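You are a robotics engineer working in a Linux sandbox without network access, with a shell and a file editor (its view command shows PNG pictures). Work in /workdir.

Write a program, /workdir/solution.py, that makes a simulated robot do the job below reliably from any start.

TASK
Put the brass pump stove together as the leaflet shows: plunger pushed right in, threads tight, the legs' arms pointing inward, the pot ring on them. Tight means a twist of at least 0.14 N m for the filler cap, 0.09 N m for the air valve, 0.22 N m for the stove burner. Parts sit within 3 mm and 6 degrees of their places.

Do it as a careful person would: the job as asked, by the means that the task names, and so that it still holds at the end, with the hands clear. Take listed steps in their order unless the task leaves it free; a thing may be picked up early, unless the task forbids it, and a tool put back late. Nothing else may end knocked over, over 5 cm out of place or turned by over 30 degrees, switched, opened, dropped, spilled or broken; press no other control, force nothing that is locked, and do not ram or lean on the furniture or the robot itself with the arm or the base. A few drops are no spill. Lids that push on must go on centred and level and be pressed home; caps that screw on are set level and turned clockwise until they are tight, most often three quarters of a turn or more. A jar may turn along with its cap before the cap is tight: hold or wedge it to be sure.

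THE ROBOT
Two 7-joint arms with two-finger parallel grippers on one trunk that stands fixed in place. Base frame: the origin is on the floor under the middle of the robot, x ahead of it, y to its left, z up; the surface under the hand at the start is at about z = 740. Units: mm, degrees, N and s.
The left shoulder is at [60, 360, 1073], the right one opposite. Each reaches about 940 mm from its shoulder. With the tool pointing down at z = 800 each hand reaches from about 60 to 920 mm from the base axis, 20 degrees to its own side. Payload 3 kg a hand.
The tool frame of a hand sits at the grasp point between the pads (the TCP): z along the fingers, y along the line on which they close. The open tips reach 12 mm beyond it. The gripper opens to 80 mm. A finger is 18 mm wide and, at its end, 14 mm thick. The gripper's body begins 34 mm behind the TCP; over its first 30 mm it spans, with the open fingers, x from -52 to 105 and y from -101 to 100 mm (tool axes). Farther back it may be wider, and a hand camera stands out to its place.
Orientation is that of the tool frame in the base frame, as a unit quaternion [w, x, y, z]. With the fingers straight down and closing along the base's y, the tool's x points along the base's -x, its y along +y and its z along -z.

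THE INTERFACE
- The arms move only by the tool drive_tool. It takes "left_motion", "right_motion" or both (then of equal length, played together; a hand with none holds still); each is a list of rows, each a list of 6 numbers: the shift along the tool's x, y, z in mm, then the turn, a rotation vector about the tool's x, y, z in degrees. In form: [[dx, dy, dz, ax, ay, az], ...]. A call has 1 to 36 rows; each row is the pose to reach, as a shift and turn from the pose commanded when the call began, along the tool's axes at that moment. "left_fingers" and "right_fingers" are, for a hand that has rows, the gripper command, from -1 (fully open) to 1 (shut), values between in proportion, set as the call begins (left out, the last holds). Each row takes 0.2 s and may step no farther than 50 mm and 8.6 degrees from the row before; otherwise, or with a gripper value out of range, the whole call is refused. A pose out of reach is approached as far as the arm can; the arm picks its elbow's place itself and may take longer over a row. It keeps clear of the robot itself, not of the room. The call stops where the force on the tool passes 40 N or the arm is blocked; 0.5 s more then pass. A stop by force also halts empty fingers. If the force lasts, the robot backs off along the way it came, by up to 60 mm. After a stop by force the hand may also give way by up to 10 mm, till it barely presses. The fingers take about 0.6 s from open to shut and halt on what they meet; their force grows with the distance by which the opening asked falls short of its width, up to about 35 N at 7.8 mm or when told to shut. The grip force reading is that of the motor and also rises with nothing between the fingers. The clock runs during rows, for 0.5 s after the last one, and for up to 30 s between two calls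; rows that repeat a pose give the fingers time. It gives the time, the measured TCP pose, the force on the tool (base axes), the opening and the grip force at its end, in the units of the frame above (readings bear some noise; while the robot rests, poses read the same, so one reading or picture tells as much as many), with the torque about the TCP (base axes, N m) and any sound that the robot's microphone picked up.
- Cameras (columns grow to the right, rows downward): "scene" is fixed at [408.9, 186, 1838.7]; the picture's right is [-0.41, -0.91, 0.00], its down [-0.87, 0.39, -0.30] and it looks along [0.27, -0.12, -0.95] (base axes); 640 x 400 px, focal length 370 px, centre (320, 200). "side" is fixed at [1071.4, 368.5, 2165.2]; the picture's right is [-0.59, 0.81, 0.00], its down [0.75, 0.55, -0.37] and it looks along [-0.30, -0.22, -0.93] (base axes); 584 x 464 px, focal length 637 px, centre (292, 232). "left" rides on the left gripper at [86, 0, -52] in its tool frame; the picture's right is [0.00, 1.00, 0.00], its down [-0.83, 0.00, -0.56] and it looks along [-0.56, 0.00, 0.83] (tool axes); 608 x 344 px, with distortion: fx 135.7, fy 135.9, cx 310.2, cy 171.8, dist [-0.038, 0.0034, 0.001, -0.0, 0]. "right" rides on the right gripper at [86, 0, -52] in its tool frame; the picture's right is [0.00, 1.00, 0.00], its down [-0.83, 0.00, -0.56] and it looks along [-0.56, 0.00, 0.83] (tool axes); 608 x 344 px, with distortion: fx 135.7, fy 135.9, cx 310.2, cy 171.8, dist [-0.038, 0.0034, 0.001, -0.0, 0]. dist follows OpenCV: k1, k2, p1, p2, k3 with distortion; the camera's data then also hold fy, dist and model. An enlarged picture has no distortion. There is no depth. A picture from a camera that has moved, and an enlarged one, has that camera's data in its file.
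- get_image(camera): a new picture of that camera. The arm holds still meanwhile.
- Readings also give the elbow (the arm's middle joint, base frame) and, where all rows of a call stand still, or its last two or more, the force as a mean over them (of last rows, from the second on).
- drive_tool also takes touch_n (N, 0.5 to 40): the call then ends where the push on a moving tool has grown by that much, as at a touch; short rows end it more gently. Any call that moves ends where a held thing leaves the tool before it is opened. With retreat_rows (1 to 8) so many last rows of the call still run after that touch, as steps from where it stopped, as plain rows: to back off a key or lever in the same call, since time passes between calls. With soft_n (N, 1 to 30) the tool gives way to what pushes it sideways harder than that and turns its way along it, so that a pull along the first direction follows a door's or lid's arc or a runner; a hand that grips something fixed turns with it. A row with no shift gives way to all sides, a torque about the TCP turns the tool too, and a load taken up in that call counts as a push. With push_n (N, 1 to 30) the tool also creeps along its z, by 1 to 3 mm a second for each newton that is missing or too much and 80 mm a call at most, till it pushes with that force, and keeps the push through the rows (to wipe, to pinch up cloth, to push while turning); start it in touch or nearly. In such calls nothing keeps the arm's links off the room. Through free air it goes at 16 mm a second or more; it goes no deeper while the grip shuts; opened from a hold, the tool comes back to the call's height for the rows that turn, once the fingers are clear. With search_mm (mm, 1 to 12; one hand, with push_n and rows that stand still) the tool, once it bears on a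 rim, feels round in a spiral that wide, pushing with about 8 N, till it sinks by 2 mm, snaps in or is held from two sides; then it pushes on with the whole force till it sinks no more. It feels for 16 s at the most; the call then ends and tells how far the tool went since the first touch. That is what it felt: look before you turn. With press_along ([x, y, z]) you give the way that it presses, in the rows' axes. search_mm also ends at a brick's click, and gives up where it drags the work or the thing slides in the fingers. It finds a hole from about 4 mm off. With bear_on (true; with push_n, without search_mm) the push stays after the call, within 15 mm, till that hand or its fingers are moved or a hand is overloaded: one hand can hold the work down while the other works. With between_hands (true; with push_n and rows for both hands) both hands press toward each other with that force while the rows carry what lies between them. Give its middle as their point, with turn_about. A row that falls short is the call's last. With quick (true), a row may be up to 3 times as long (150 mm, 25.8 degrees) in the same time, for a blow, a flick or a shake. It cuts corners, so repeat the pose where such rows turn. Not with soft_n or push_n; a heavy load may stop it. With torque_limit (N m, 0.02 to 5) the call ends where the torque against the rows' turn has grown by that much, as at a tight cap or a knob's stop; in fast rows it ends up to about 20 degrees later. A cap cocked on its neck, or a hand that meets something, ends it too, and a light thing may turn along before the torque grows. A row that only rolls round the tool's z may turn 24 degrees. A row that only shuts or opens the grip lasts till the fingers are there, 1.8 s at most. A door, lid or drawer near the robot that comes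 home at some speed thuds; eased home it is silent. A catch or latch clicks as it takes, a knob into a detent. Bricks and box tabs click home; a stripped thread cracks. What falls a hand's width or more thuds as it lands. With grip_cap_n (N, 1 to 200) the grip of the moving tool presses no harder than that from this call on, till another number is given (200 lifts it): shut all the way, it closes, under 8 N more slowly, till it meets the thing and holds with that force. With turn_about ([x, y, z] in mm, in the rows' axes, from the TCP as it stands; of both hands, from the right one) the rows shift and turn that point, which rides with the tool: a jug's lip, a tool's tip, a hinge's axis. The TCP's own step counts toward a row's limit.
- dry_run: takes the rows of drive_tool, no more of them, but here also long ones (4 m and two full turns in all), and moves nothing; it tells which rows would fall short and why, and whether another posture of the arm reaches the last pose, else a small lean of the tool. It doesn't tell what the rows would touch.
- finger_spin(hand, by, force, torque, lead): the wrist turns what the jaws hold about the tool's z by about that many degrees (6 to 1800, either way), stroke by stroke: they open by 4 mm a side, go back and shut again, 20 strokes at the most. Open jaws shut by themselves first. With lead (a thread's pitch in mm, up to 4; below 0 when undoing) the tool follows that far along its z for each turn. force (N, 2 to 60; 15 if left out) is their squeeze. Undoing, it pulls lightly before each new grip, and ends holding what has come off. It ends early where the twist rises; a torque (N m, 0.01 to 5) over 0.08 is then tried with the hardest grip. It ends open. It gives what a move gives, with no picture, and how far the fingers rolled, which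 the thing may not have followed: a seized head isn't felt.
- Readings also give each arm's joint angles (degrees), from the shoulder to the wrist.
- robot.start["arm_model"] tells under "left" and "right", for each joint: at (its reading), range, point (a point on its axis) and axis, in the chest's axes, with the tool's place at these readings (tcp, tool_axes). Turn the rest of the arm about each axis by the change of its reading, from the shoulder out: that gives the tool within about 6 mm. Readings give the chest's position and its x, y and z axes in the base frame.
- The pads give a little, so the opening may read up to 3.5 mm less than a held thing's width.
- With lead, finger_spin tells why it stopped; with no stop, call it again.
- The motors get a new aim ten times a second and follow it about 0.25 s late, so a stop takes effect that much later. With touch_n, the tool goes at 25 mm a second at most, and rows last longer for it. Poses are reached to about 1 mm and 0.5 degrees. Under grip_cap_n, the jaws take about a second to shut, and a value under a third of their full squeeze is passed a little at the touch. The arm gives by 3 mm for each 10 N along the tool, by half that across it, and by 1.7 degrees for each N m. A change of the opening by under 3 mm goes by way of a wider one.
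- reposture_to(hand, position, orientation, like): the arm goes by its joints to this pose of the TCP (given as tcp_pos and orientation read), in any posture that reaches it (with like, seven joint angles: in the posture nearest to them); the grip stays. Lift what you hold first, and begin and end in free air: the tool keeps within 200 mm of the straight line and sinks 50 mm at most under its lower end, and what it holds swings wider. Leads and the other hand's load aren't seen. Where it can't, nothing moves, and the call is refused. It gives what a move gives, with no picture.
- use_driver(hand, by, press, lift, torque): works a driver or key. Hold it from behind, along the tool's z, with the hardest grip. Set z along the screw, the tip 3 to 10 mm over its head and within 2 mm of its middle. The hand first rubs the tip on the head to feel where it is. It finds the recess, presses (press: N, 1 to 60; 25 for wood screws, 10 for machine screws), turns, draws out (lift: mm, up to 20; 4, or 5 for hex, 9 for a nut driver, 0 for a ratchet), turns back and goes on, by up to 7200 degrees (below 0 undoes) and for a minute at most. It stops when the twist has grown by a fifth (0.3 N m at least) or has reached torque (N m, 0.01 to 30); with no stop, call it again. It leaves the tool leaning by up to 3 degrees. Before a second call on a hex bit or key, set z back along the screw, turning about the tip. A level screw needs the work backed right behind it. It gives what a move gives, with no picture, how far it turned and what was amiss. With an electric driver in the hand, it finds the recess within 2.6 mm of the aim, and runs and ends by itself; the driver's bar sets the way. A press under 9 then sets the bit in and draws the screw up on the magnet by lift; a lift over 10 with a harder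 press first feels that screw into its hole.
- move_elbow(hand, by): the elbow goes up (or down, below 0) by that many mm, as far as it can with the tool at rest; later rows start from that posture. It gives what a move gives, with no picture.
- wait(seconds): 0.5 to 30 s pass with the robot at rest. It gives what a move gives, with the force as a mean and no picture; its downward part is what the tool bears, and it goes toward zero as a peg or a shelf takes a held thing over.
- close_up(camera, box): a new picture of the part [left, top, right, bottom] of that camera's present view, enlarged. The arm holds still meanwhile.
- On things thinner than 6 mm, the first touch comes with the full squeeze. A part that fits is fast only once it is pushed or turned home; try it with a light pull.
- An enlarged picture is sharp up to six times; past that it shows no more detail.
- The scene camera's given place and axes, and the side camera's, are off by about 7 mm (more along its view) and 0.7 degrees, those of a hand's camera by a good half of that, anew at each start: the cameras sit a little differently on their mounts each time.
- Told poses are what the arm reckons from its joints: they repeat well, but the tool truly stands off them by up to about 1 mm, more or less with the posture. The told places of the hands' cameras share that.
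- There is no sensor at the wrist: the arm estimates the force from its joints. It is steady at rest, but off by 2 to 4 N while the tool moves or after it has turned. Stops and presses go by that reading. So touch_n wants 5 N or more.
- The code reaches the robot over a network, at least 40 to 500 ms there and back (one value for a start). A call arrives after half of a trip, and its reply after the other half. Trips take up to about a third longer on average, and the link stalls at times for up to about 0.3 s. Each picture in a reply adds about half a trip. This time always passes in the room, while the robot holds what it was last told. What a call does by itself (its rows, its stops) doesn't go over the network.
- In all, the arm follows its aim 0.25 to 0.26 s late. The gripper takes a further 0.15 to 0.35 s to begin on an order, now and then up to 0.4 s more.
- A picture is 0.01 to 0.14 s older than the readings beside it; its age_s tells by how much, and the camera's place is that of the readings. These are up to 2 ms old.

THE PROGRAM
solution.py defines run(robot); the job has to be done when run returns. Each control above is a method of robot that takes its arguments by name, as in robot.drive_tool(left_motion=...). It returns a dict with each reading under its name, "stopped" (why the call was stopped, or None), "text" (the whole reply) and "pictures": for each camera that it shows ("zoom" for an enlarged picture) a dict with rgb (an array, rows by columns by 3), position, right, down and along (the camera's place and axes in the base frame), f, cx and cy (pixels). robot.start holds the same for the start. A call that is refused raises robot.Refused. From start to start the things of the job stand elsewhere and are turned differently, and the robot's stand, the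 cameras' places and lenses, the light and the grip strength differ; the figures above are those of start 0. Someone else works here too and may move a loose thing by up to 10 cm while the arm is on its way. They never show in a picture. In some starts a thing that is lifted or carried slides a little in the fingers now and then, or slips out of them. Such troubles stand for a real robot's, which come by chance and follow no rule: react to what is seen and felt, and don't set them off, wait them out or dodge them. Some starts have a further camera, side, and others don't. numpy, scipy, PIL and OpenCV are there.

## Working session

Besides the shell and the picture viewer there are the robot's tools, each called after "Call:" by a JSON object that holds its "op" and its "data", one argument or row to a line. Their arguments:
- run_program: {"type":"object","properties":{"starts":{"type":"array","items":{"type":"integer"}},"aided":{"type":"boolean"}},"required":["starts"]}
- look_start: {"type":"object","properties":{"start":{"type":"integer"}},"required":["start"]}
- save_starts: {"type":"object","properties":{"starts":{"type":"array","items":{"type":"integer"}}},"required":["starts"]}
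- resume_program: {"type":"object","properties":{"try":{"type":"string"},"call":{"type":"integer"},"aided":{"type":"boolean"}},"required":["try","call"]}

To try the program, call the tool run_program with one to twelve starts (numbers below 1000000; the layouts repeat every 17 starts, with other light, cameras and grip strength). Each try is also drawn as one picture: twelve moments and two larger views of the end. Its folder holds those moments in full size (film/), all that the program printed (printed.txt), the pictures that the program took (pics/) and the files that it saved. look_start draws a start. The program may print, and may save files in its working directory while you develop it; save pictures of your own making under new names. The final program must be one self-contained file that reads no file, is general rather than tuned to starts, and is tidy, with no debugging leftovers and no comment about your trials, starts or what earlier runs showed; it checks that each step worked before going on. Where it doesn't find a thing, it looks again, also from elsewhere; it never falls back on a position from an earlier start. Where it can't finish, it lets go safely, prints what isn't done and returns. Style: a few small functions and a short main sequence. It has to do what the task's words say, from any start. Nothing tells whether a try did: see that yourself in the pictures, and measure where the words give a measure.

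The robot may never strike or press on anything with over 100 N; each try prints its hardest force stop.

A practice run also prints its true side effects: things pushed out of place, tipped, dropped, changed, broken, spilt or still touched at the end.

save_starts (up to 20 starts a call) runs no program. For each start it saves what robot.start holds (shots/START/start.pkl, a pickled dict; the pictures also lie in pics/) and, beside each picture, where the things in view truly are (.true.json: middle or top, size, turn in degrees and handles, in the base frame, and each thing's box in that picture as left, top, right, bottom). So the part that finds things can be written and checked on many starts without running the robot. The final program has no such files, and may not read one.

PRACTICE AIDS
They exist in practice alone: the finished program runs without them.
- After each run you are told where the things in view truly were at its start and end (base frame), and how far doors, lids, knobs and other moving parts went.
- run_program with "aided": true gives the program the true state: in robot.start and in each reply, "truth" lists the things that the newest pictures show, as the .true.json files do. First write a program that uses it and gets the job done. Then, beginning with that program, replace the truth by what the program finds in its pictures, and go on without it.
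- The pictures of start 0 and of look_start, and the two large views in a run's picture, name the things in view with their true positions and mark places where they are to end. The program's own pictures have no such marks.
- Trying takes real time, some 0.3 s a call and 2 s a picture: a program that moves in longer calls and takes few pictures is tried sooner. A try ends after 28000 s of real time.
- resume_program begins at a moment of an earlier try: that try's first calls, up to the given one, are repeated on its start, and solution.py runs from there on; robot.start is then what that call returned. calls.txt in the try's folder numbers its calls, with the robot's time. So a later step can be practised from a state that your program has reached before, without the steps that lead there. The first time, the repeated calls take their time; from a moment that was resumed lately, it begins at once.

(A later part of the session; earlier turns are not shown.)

Call:
{"op": "run_program", "data": {
  "starts": [124,125,126,127,128,129,130,131,132,133,134,135]
}}

```text
start 124: the simulator could not run this start; take another

start 125: the program ran to its end; ended at 1186 s after 518 calls; force stops 0; side effects: none; picture: runs/047_start125/film.png
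truly, at the start (base frame, mm): brass stove tank middle [815.0, 9.0, 798.0], turned -138.0 degrees; pump plunger middle [651.0, -327.0, 773.0], turned 178.0 degrees; spirit dish middle [673.0, 205.0, 758.0], turned -90.0 degrees; flame ring middle [731.0, -324.0, 761.0], turned -92.0 degrees; flame spreader middle [698.0, -428.0, 760.0], turned 115.0 degrees; stove leg middle [826.0, -307.0, 838.0], turned -2.0 degrees; stove leg middle [824.0, -367.0, 838.0], turned -2.0 degrees; stove leg middle [822.0, -427.0, 838.0], turned -2.0 degrees; pot ring middle [810.0, 280.0, 768.0], turned -90.0 degrees; filler cap middle [646.0, 119.0, 751.0], turned -104.0 degrees; air valve middle [600.0, 223.0, 754.0], turned -157.0 degrees; stove burner middle [586.0, -20.0, 774.0], turned 0.0 degrees; burner board middle [746.0, -325.0, 761.0], turned -92.0 degrees; grate board middle [765.0, 280.0, 752.0], turned -90.0 degrees
truly, at the end (base frame, mm): brass stove tank middle [687.0, -39.0, 798.0], turned -87.0 degrees; pump plunger middle [692.0, -119.0, 775.0], turned 3.0 degrees; spirit dish middle [686.0, -34.0, 846.0], turned -102.0 degrees; flame ring middle [687.0, -33.0, 898.0], turned -57.0 degrees; flame spreader middle [687.0, -33.0, 911.0], turned 148.0 degrees; stove leg middle [745.0, -63.0, 850.0], turned -27.0 degrees; stove leg middle [683.0, 31.0, 850.0], turned 93.0 degrees; stove leg middle [632.0, -70.0, 850.0], turned -147.0 degrees; pot ring middle [686.0, -34.0, 935.0], turned -87.0 degrees; filler cap middle [637.0, -9.0, 830.0], turned -44.0 degrees; air valve middle [637.0, -9.0, 847.0], turned 149.0 degrees; stove burner middle [687.0, -34.0, 877.0], turned -11.0 degrees; burner board middle [746.0, -325.0, 761.0], turned -92.0 degrees; grate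 board middle [765.0, 280.0, 752.0], turned -90.0 degrees
Trouble: the pump plunger has slipped out of the fingers.

start 126: the simulator could not run this start; take another

start 127: the program ran to its end; ended at 1290 s after 583 calls; force stops 0; side effects: none; picture: runs/047_start127/film.png
truly, at the start (base frame, mm): brass stove tank middle [884.0, 28.0, 798.0], turned -100.0 degrees; pump plunger middle [651.0, -256.0, 773.0], turned -180.0 degrees; spirit dish middle [714.0, 517.0, 746.0], turned -44.0 degrees; flame ring middle [733.0, -203.0, 761.0], turned -105.0 degrees; flame spreader middle [585.0, -91.0, 748.0], turned -121.0 degrees; stove leg middle [824.0, -230.0, 838.0], turned 0.0 degrees; stove leg middle [824.0, -290.0, 838.0], turned 0.0 degrees; stove leg middle [824.0, -350.0, 838.0], turned 0.0 degrees; pot ring middle [792.0, 362.0, 768.0], turned -96.0 degrees; filler cap middle [653.0, 244.0, 757.0], turned -73.0 degrees; air valve middle [651.0, 452.0, 766.0], turned 50.0 degrees; stove burner middle [728.0, 6.0, 774.0], turned -120.0 degrees; burner board middle [745.0, -250.0, 761.0], turned -90.0 degrees; grate board middle [748.0, 367.0, 752.0], turned -96.0 degrees
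truly, at the end (base frame, mm): brass stove tank middle [687.0, 12.0, 798.0], turned -111.0 degrees; pump plunger middle [659.0, -60.0, 775.0], turned 159.0 degrees; spirit dish middle [690.0, 17.0, 846.0], turned 10.0 degrees; flame ring middle [689.0, 18.0, 898.0], turned -78.0 degrees; flame spreader middle [688.0, 18.0, 911.0], turned -143.0 degrees; stove leg middle [730.0, -33.0, 850.0], turned -51.0 degrees; stove leg middle [712.0, 78.0, 850.0], turned 69.0 degrees; stove leg middle [625.0, 7.0, 850.0], turned -171.0 degrees; pot ring middle [689.0, 18.0, 935.0], turned -51.0 degrees; filler cap middle [654.0, 61.0, 830.0], turned -8.0 degrees; air valve middle [654.0, 61.0, 847.0], turned -36.0 degrees; stove burner middle [689.0, 18.0, 877.0], turned -166.0 degrees; grate board middle [748.0, 367.0, 752.0], turned -96.0 degrees; burner board middle [745.0, -250.0, 761.0], turned -90.0 degrees
Trouble: the air valve has slipped out of the fingers.
Trouble: the flame ring is not where it was thought to be.

start 128: the program ran to its end; ended at 1409 s after 606 calls; force stops 0; side effects: none; picture: runs/047_start128/film.png
truly, at the start (base frame, mm): brass stove tank middle [850.0, -20.0, 798.0], turned 31.0 degrees; pump plunger middle [651.0, -306.0, 773.0], turned -180.0 degrees; spirit dish middle [630.0, -37.0, 746.0], turned -118.0 degrees; flame ring middle [747.0, -222.0, 761.0], turned 115.0 degrees; flame spreader middle [731.0, -470.0, 748.0], turned -36.0 degrees; stove leg middle [824.0, -280.0, 838.0], turned 0.0 degrees; stove leg middle [824.0, -340.0, 838.0], turned 0.0 degrees; stove leg middle [824.0, -400.0, 838.0], turned 0.0 degrees; pot ring middle [773.0, 267.0, 768.0], turned -93.0 degrees; filler cap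 middle [664.0, 440.0, 751.0], turned -123.0 degrees; air valve middle [703.0, 138.0, 754.0], turned -144.0 degrees; stove burner middle [680.0, -483.0, 760.0], turned 172.0 degrees; grate board middle [728.0, 270.0, 752.0], turned -93.0 degrees; burner board middle [745.0, -300.0, 761.0], turned -90.0 degrees
truly, at the end (base frame, mm): brass stove tank middle [654.0, -16.0, 798.0], turned -80.0 degrees; pump plunger middle [667.0, -93.0, 775.0], turned -170.0 degrees; spirit dish middle [654.0, -11.0, 846.0], turned -152.0 degrees; flame ring middle [653.0, -11.0, 898.0], turned 140.0 degrees; flame spreader middle [653.0, -11.0, 911.0], turned -179.0 degrees; stove leg middle [714.0, -33.0, 850.0], turned -20.0 degrees; stove leg middle [642.0, 54.0, 850.0], turned 100.0 degrees; stove leg middle [602.0, -53.0, 850.0], turned -140.0 degrees; pot ring middle [654.0, -10.0, 935.0], turned -21.0 degrees; filler cap middle [600.0, 9.0, 830.0], turned 143.0 degrees; air valve middle [600.0, 9.0, 847.0], turned -35.0 degrees; stove burner middle [653.0, -10.0, 877.0], turned -156.0 degrees; grate board middle [728.0, 270.0, 752.0], turned -93.0 degrees; burner board middle [745.0, -300.0, 761.0], turned -90.0 degrees

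start 129: the program ran to its end; ended at 994 s after 480 calls; force stops 0; side effects: none; picture: runs/047_start129/film.png
truly, at the start (base frame, mm): brass stove tank middle [776.0, 22.0, 798.0], turned -112.0 degrees; pump plunger middle [651.0, -283.0, 773.0], turned -179.0 degrees; spirit dish middle [600.0, 386.0, 746.0], turned -132.0 degrees; flame ring middle [731.0, -276.0, 761.0], turned -89.0 degrees; flame spreader middle [592.0, -333.0, 748.0], turned -77.0 degrees; stove leg middle [824.0, -254.0, 838.0], turned 1.0 degrees; stove leg middle [825.0, -314.0, 838.0], turned 1.0 degrees; stove leg middle [827.0, -374.0, 838.0], turned 1.0 degrees; pot ring middle [820.0, 323.0, 768.0], turned -94.0 degrees; filler cap middle [627.0, 492.0, 751.0], turned 72.0 degrees; air valve middle [696.0, 198.0, 754.0], turned -142.0 degrees; stove burner middle [598.0, 83.0, 774.0], turned 133.0 degrees; grate board middle [775.0, 326.0, 752.0], turned -94.0 degrees; burner board middle [746.0, -275.0, 761.0], turned -89.0 degrees
truly, at the end (base frame, mm): brass stove tank middle [707.0, -20.0, 798.0], turned -101.0 degrees; pump plunger middle [692.0, -97.0, 775.0], turned 169.0 degrees; spirit dish middle [708.0, -16.0, 846.0], turned -159.0 degrees; flame ring middle [708.0, -15.0, 898.0], turned -54.0 degrees; flame spreader middle [707.0, -15.0, 911.0], turned -43.0 degrees; stove leg middle [757.0, -57.0, 850.0], turned -41.0 degrees; stove leg middle [720.0, 50.0, 850.0], turned 79.0 degrees; stove leg middle [646.0, -37.0, 850.0], turned -161.0 degrees; pot ring middle [708.0, -15.0, 935.0], turned -41.0 degrees; filler cap middle [665.0, 22.0, 830.0], turned 46.0 degrees; air valve middle [665.0, 22.0, 847.0], turned 154.0 degrees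; stove burner middle [708.0, -15.0, 877.0], turned 141.0 degrees; burner board middle [746.0, -275.0, 761.0], turned -89.0 degrees; grate board middle [775.0, 326.0, 752.0], turned -94.0 degrees

start 130: the program ran to its end; ended at 1190 s after 543 calls; force stops 0; side effects: none; picture: runs/047_start130/film.png
truly, at the start (base frame, mm): brass stove tank middle [705.0, -2.0, 798.0], turned -3.0 degrees; pump plunger middle [651.0, -255.0, 773.0], turned -180.0 degrees; spirit dish middle [585.0, 286.0, 746.0], turned -112.0 degrees; flame ring middle [801.0, -150.0, 761.0], turned 100.0 degrees; flame spreader middle [928.0, -228.0, 748.0], turned -72.0 degrees; stove leg middle [824.0, -230.0, 838.0], turned 0.0 degrees; stove leg middle [824.0, -290.0, 838.0], turned 0.0 degrees; stove leg middle [824.0, -350.0, 838.0], turned 0.0 degrees; pot ring middle [864.0, 207.0, 756.0], turned -86.0 degrees; filler cap middle [591.0, 434.0, 751.0], turned -84.0 degrees; air valve middle [873.0, 65.0, 754.0], turned 14.0 degrees; stove burner middle [775.0, -402.0, 774.0], turned -162.0 degrees; grate board middle [777.0, 331.0, 752.0], turned -88.0 degrees; burner board middle [745.0, -250.0, 761.0], turned -90.0 degrees
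truly, at the end (base frame, mm): brass stove tank middle [666.0, -8.0, 798.0], turned -85.0 degrees; pump plunger middle [672.0, -86.0, 775.0], turned -175.0 degrees; spirit dish middle [664.0, -2.0, 846.0], turned -122.0 degrees; flame ring middle [665.0, -2.0, 898.0], turned -180.0 degrees; flame spreader middle [665.0, -2.0, 911.0], turned 83.0 degrees; stove leg middle [724.0, -30.0, 850.0], turned -25.0 degrees; stove leg middle [659.0, 62.0, 850.0], turned 95.0 degrees; stove leg middle [612.0, -40.0, 850.0], turned -145.0 degrees; pot ring middle [665.0, -2.0, 935.0], turned -145.0 degrees; filler cap middle [614.0, 21.0, 830.0], turned -124.0 degrees; air valve middle [614.0, 21.0, 847.0], turned -130.0 degrees; stove burner middle [665.0, -3.0, 877.0], turned 146.0 degrees; burner board middle [745.0, -252.0, 761.0], turned -90.0 degrees; grate board middle [777.0, 331.0, 752.0], turned -88.0 degrees

start 131: the program ran to its end; ended at 1420 s after 601 calls; force stops 0; side effects: none; picture: runs/047_start131/film.png
truly, at the start (base frame, mm): brass stove tank middle [790.0, -69.0, 798.0], turned 179.0 degrees; pump plunger middle [651.0, -306.0, 773.0], turned -180.0 degrees; spirit dish middle [638.0, -40.0, 746.0], turned 133.0 degrees; flame ring middle [721.0, -214.0, 761.0], turned -161.0 degrees; flame spreader middle [713.0, -451.0, 748.0], turned 118.0 degrees; stove leg middle [824.0, -280.0, 838.0], turned 0.0 degrees; stove leg middle [824.0, -340.0, 838.0], turned 0.0 degrees; stove leg middle [824.0, -400.0, 838.0], turned 0.0 degrees; pot ring middle [830.0, 156.0, 758.0], turned 165.0 degrees; filler cap middle [692.0, 447.0, 751.0], turned -60.0 degrees; air valve middle [704.0, 212.0, 766.0], turned -22.0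 degrees; stove burner middle [635.0, -88.0, 774.0], turned -108.0 degrees; grate board middle [761.0, 281.0, 752.0], turned -89.0 degrees; burner board middle [745.0, -300.0, 761.0], turned -90.0 degrees
truly, at the end (base frame, mm): brass stove tank middle [704.0, -6.0, 798.0], turned -89.0 degrees; pump plunger middle [705.0, -84.0, 775.0], turned -179.0 degrees; spirit dish middle [704.0, -1.0, 846.0], turned 88.0 degrees; flame ring middle [704.0, -1.0, 898.0], turned -143.0 degrees; flame spreader middle [704.0, -1.0, 911.0], turned 73.0 degrees; stove leg middle [760.0, -32.0, 850.0], turned -29.0 degrees; stove leg middle [702.0, 65.0, 850.0], turned 91.0 degrees; stove leg middle [648.0, -34.0, 850.0], turned -149.0 degrees; pot ring middle [703.0, -1.0, 935.0], turned 150.0 degrees; filler cap middle [655.0, 27.0, 830.0], turned -81.0 degrees; air valve middle [655.0, 27.0, 847.0], turned -29.0 degrees; stove burner middle [704.0, 0.0, 877.0], turned 134.0 degrees; burner board middle [745.0, -300.0, 761.0], turned -90.0 degrees; grate board middle [761.0, 281.0, 752.0], turned -89.0 degrees
Trouble: the filler cap is not where it was thought to be.
Trouble: the flame ring is not where it was thought to be.

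start 132: the simulator could not run this start; take another

start 133: the program ran to its end; ended at 1146 s after 530 calls; force stops 0; side effects: none; picture: runs/047_start133/film.png
truly, at the start (base frame, mm): brass stove tank middle [766.0, 48.0, 798.0], turned 138.0 degrees; pump plunger middle [653.0, -274.0, 773.0], turned -178.0 degrees; spirit dish middle [780.0, 456.0, 758.0], turned -92.0 degrees; flame ring middle [773.0, -152.0, 761.0], turned -73.0 degrees; flame spreader middle [563.0, -313.0, 748.0], turned -77.0 degrees; stove leg middle [826.0, -244.0, 838.0], turned 1.0 degrees; stove leg middle [827.0, -304.0, 838.0], turned 1.0 degrees; stove leg middle [829.0, -364.0, 838.0], turned 1.0 degrees; pot ring middle [815.0, 334.0, 768.0], turned -94.0 degrees; filler cap middle [621.0, 328.0, 757.0], turned 159.0 degrees; air valve middle [590.0, 441.0, 754.0], turned -77.0 degrees; stove burner middle [938.0, -219.0, 774.0], turned -134.0 degrees; burner board middle [747.0, -266.0, 761.0], turned -89.0 degrees; grate board middle [771.0, 337.0, 752.0], turned -94.0 degrees
truly, at the end (base frame, mm): brass stove tank middle [708.0, 13.0, 798.0], turned -89.0 degrees; pump plunger middle [709.0, -65.0, 775.0], turned -180.0 degrees; spirit dish middle [707.0, 18.0, 846.0], turned -92.0 degrees; flame ring middle [707.0, 18.0, 898.0], turned -26.0 degrees; flame spreader middle [707.0, 19.0, 911.0], turned -57.0 degrees; stove leg middle [764.0, -13.0, 850.0], turned -29.0 degrees; stove leg middle [706.0, 83.0, 850.0], turned 91.0 degrees; stove leg middle [651.0, -15.0, 850.0], turned -149.0 degrees; pot ring middle [707.0, 18.0, 935.0], turned -29.0 degrees; filler cap middle [659.0, 46.0, 830.0], turned 99.0 degrees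; air valve middle [659.0, 46.0, 847.0], turned -29.0 degrees; stove burner middle [707.0, 19.0, 877.0], turned -67.0 degrees; burner board middle [746.0, -267.0, 761.0], turned -89.0 degrees; grate board middle [771.0, 337.0, 752.0], turned -94.0 degrees

start 134: the program ran to its end; ended at 1350 s after 518 calls; force stops 0; side effects: none; picture: runs/047_start134/film.png
truly, at the start (base frame, mm): brass stove tank middle [816.0, 99.0, 798.0], turned -180.0 degrees; pump plunger middle [651.0, -206.0, 773.0], turned -180.0 degrees; spirit dish middle [601.0, 275.0, 746.0], turned 73.0 degrees; flame ring middle [730.0, -200.0, 761.0], turned -90.0 degrees; flame spreader middle [868.0, -60.0, 748.0], turned 152.0 degrees; stove leg middle [824.0, -180.0, 838.0], turned 0.0 degrees; stove leg middle [824.0, -240.0, 838.0], turned 0.0 degrees; stove leg middle [824.0, -300.0, 838.0], turned 0.0 degrees; pot ring middle [827.0, 407.0, 768.0], turned -88.0 degrees; filler cap middle [643.0, 176.0, 751.0], turned 41.0 degrees; air valve middle [604.0, 527.0, 754.0], turned 24.0 degrees; stove burner middle [582.0, -37.0, 774.0], turned 2.0 degrees; grate board middle [782.0, 405.0, 752.0], turned -88.0 degrees; burner board middle [745.0, -200.0, 761.0], turned -90.0 degrees
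truly, at the end (base frame, mm): brass stove tank middle [675.0, 17.0, 798.0], turned -119.0 degrees; pump plunger middle [637.0, -51.0, 775.0], turned 151.0 degrees; spirit dish middle [678.0, 21.0, 846.0], turned 59.0 degrees; flame ring middle [678.0, 21.0, 898.0], turned -59.0 degrees; flame spreader middle [928.0, -78.0, 748.0], turned 155.0 degrees; stove leg middle [823.0, -239.0, 838.0], turned 0.0 degrees; stove leg middle [824.0, -299.0, 838.0], turned 0.0 degrees; stove leg middle [824.0, -359.0, 838.0], turned 0.0 degrees; pot ring middle [827.0, 407.0, 768.0], turned -88.0 degrees; filler cap middle [649.0, 70.0, 830.0], turned 56.0 degrees; air valve middle [649.0, 70.0, 847.0], turned -28.0 degrees; stove burner middle [678.0, 22.0, 877.0], turned -20.0 degrees; burner board middle [744.0, -259.0, 761.0], turned -90.0 degrees; grate board middle [782.0, 405.0, 752.0], turned -88.0 degrees
Trouble: the flame spreader is not where it was thought to be.
Trouble: no hand can get at the flame spreader.
Trouble: no hand can get at the flame spreader.
Trouble: no hand can get at the flame spreader.
Trouble: no hand can get at the flame spreader.
Trouble: no hand can get at the flame spreader.
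Trouble: no hand can get at the flame spreader.

start 135: the program ran to its end; ended at 1590 s after 607 calls; force stops 0; side effects: none; picture: runs/047_start135/film.png
truly, at the start (base frame, mm): brass stove tank middle [800.0, -11.0, 798.0], turned 20.0 degrees; pump plunger middle [664.0, -311.0, 773.0], turned 174.0 degrees; spirit dish middle [620.0, 193.0, 758.0], turned 38.0 degrees; flame ring middle [744.0, -313.0, 761.0], turned -96.0 degrees; flame spreader middle [817.0, -483.0, 748.0], turned -91.0 degrees; stove leg middle [839.0, -302.0, 838.0], turned -6.0 degrees; stove leg middle [833.0, -362.0, 838.0], turned -6.0 degrees; stove leg middle [827.0, -422.0, 838.0], turned -6.0 degrees; pot ring middle [802.0, 262.0, 768.0], turned -97.0 degrees; filler cap middle [691.0, 440.0, 751.0], turned 48.0 degrees; air valve middle [573.0, 88.0, 754.0], turned 65.0 degrees; stove burner middle [667.0, -415.0, 786.0], turned 79.0 degrees; grate board middle [757.0, 268.0, 752.0], turned -97.0 degrees; burner board middle [759.0, -314.0, 761.0], turned -96.0 degrees
truly, at the end (base frame, mm): brass stove tank middle [711.0, 5.0, 798.0], turned -91.0 degrees; pump plunger middle [709.0, -73.0, 775.0], turned 179.0 degrees; spirit dish middle [711.0, 10.0, 846.0], turned 21.0 degrees; flame ring middle [711.0, 10.0, 898.0], turned -68.0 degrees; flame spreader middle [710.0, 10.0, 911.0], turned -121.0 degrees; stove leg middle [767.0, -23.0, 850.0], turned -31.0 degrees; stove leg middle [711.0, 75.0, 850.0], turned 89.0 degrees; stove leg middle [654.0, -21.0, 850.0], turned -151.0 degrees; pot ring middle [712.0, 9.0, 935.0], turned -31.0 degrees; filler cap middle [663.0, 39.0, 830.0], turned -154.0 degrees; air valve middle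 [663.0, 39.0, 847.0], turned 119.0 degrees; stove burner middle [711.0, 10.0, 877.0], turned -171.0 degrees; burner board middle [759.0, -314.0, 761.0], turned -96.0 degrees; grate board middle [757.0, 268.0, 752.0], turned -97.0 degrees
Trouble: the flame spreader is not where it was thought to be.
```

```bash
cd /workdir; ls -d runs/047*; for s in 124 126 132; do ls runs/047_start$s 2>/dev/null | head -5; done; python dev/lg.py '047_start134' 330 520 | cut -c1-1800
```

```text
runs/047_start124
runs/047_start125
runs/047_start126
runs/047_start127
runs/047_start128
runs/047_start129
runs/047_start130
runs/047_start131
runs/047_start132
runs/047_start133
runs/047_start134
runs/047_start135
ck89.pkl
log.txt
pics
printed.txt
s0056.pkl
log.txt
pics
printed.txt
s0057.pkl
s0061.pkl
ck120.pkl
ck89.pkl
log.txt
pics
printed.txt
== 047_start134
; T30; T49; T32; seat[-0.4 0.2 0.3]
#388 868s PLACE_TANK TANK
#388 868s RING; take ring R^0; low0.0; seat[-0.2 0.9 0.4]
#405 913s PLACE_TANK TANK
#405 913s SPREADER; take burner board R^0; take spreader R^24; sight spreader sh 0.05/0.06 d [0 0 0] [0 0 0]
  #422 !! Trouble: the spreader is not where it was thought to be.
  #437 inspect spreader False sh 0.48/0.46/0.44 [867.4 -61. 748.5] tilt0 yaw-0 d0; nudge spreader [928.1 -79.5 748.5]; nudged False
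  #458 !! Trouble: no hand can get at the spreader.; nudge spreader [928.1 -79.5 748.5]; nudged False
  #470 !! Trouble: no hand can get at the spreader.; nudge spreader [928.6 -79.3 748.5]; nudged False
  #482 !! Trouble: no hand can get at the spreader.; nudge spreader [927.6 -79.6 748.5]; nudged False
  #494 !! Trouble: no hand can get at the spreader.; nudge spreader [927.9 -79.6 748.5]; nudged False
  #506 !! Trouble: no hand can get at the spreader.; nudge spreader [927.9 -79.4 748.5]; nudged False
  #518 !! Trouble: no hand can get at the spreader.
#519 1348s END CPU349 REAL2410
```

```bash
cd /workdir; for s in 124 126 132; do echo == $s; ls runs/047_start$s | wc -l; tail -4 runs/047_start$s/log.txt | cut -c1-200; tail -2 runs/047_start$s/trace.txt| cut -c1-200; cat runs/047_start$s/printed.txt | tail -3; ls -la --time-style=full-iso runs/047_start$s/log.txt runs/047_start$s/trace.txt; done; sed -n '/^#405/,/^#470/p' runs/047_start134/log.txt | cut -c1-200; free -m; df -h /workdir | tail -1
```

```text
== 124
30
#99 190s    lower short 7.4 [-17.2 -17.6 -45.5] F [0.8, -0.4, -2.1]
#107 204s   inspect burner True sh 0.67/0.66/0.65 [658.1 489.3 773.9] tilt0 yaw45 d7 
#107 204s  take flame spreader right [-0. -0. 30.] at [-0. -0. 17.] open48 cost0.0
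#111 232s    sight flame spreader sh 0.60/0.60 d [0.2 0.2 0. ] [0.  0.  0.2] 
109 drive_tool [ 570  350 1121] [ 12  -8 -10 121  -2  68   2] [  96  367 1398] [ 569 -350 1120] [  5  -8  -4 121  -1  67   2] [  95 -362 1398]
110 drive_tool [ 570  350 1121] [ 12  -8 -10 121  -2  68   2] [  97  367 1397] [692 -61 801] [20 47  6 90 -6 44 -1] [ 327 -254 1229]
-rw-r--r-- 1 agent agent 1424 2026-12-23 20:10:07.783930699 +0000 runs/047_start124/log.txt
-rw-r--r-- 1 agent agent 6622 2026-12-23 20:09:58.875931099 +0000 runs/047_start124/trace.txt
== 126
19
#71 111s   inspect spirit dish True sh 0.75/0.72/0.72 [632.9  99.3 746. ] tilt0 yaw-1 d0 
#76 125s   inspect burner True sh 0.61/0.58/0.58 [733.6 -97.  773.9] tilt0 yaw0 d0 
#80 134s   inspect flame spreader True sh 0.85/0.84/0.84 [660.5 -77.1 748.5] tilt0 yaw-0 d0 
#85 151s   inspect filler cap True sh 0.68/0.62/0.61 [760.4 155.8 756.5] tilt34 yaw1 d1 
103 drive_tool [ 569  349 1119] [  2  -9   0 121   0  67   1] [  94  360 1398] [ 570 -351 1120] [  1  -8   0 121   0  67   0] [  95 -359 1398]
104 drive_tool [ 569  349 1119] [  2  -8   0 121   0  67   1] [  95  359 1398] [ 805 -114 1045] [14 40  6 68 -7 61 12] [ 314 -285 1264]
-rw-r--r-- 1 agent agent  617 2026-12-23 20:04:25.227946083 +0000 runs/047_start126/log.txt
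-rw-r--r-- 1 agent agent 4940 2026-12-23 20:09:56.695931197 +0000 runs/047_start126/trace.txt
== 132
53
#157 318s    sight tank sh 0.60/0.60 d [0.  0.1 0. ] [ 0.  0. -0.] 
#161 325s    t7
#163 329s    sight tank sh 0.59/0.59 d [-0.  -0.1  0. ] [-0. -0. -0.] 
#167 338s    t20
166 drive_tool [ 572  349 1121] [ 10  -8  -8 120  -1  67   2] [  97  366 1397] [658   4 833] [ 50  46 -23  89  22  49  44] [ 265 -165 1236]
167 drive_tool [ 572  349 1121] [ 10  -8  -8 120  -1  67   2] [  97  366 1397] [658   4 833] [ 50  46 -23  89  22  49  44] [ 265 -165 1236]
-rw-r--r-- 1 agent agent  2503 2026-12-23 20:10:07.707930702 +0000 runs/047_start132/log.txt
-rw-r--r-- 1 agent agent 12790 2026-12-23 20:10:07.691930703 +0000 runs/047_start132/trace.txt
#405 913s    check_seat flame ring sh 0.68/0.68 d [ 0.3 -0.7 -0.2] [-0.2 -0.2  0.4] 
#405 913s    seat [-0.2  0.9  0.4]
#405 913s STEP place_tank tank cpu171 real1937
#405 913s STEP fit_part flame spreader cpu171 real1937
#405 913s  take burner board right [ 0.   0.  -0.1] at [-94. -41.  27.] open22 cost0.5
#408 944s    sight burner board sh 0.37/0.37 d [0.6 0.6 0. ] [ 0.  0. -0.] 
#410 951s    width 5.9
#418 972s   inspect burner board True sh 0.59/0.59/0.59 [ 744.  -260.3  761. ] tilt0 yaw0 d1 
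#418 972s  take flame spreader right [   6.2  -23.2 -165.1] at [-3.2 -0.9 20.8] open48 cost11.6
#422 991s    sight flame spreader sh 0.05/0.06 d [0. 0. 0.] [ 0.  0. -0.] 
#422 991s !! Trouble: the flame spreader is not where it was thought to be.
#431 1015s   inspect tank True sh 0.65/0.63/0.63 [677.3  21.  798. ] tilt0 yaw-119 d1 
#437 1031s   inspect flame spreader False sh 0.48/0.46/0.44 [867.4 -61.  748.5] tilt0 yaw-0 d0 
#458 1077s   inspect flame spreader True sh 0.80/0.71/0.71 [928.1 -79.5 748.5] tilt0 yaw0 d1 
#458 1077s  nudge flame spreader [928.1 -79.5 748.5]
#458 1077s  nudged False
#458 1077s !! Trouble: no hand can get at the flame spreader.
#465 1120s   inspect tank True sh 0.63/0.62/0.62 [677.4  21.3 798. ] tilt0 yaw-119 d0 
#470 1132s   inspect flame spreader True sh 0.80/0.70/0.70 [928.1 -79.5 748.5] tilt0 yaw0 d0 
               total        used        free      shared  buff/cache   available
Mem:            3984         418        3023          13         813        3566
Swap:              0           0           0
/dev/vda        252G   15G   68G  18% /
```

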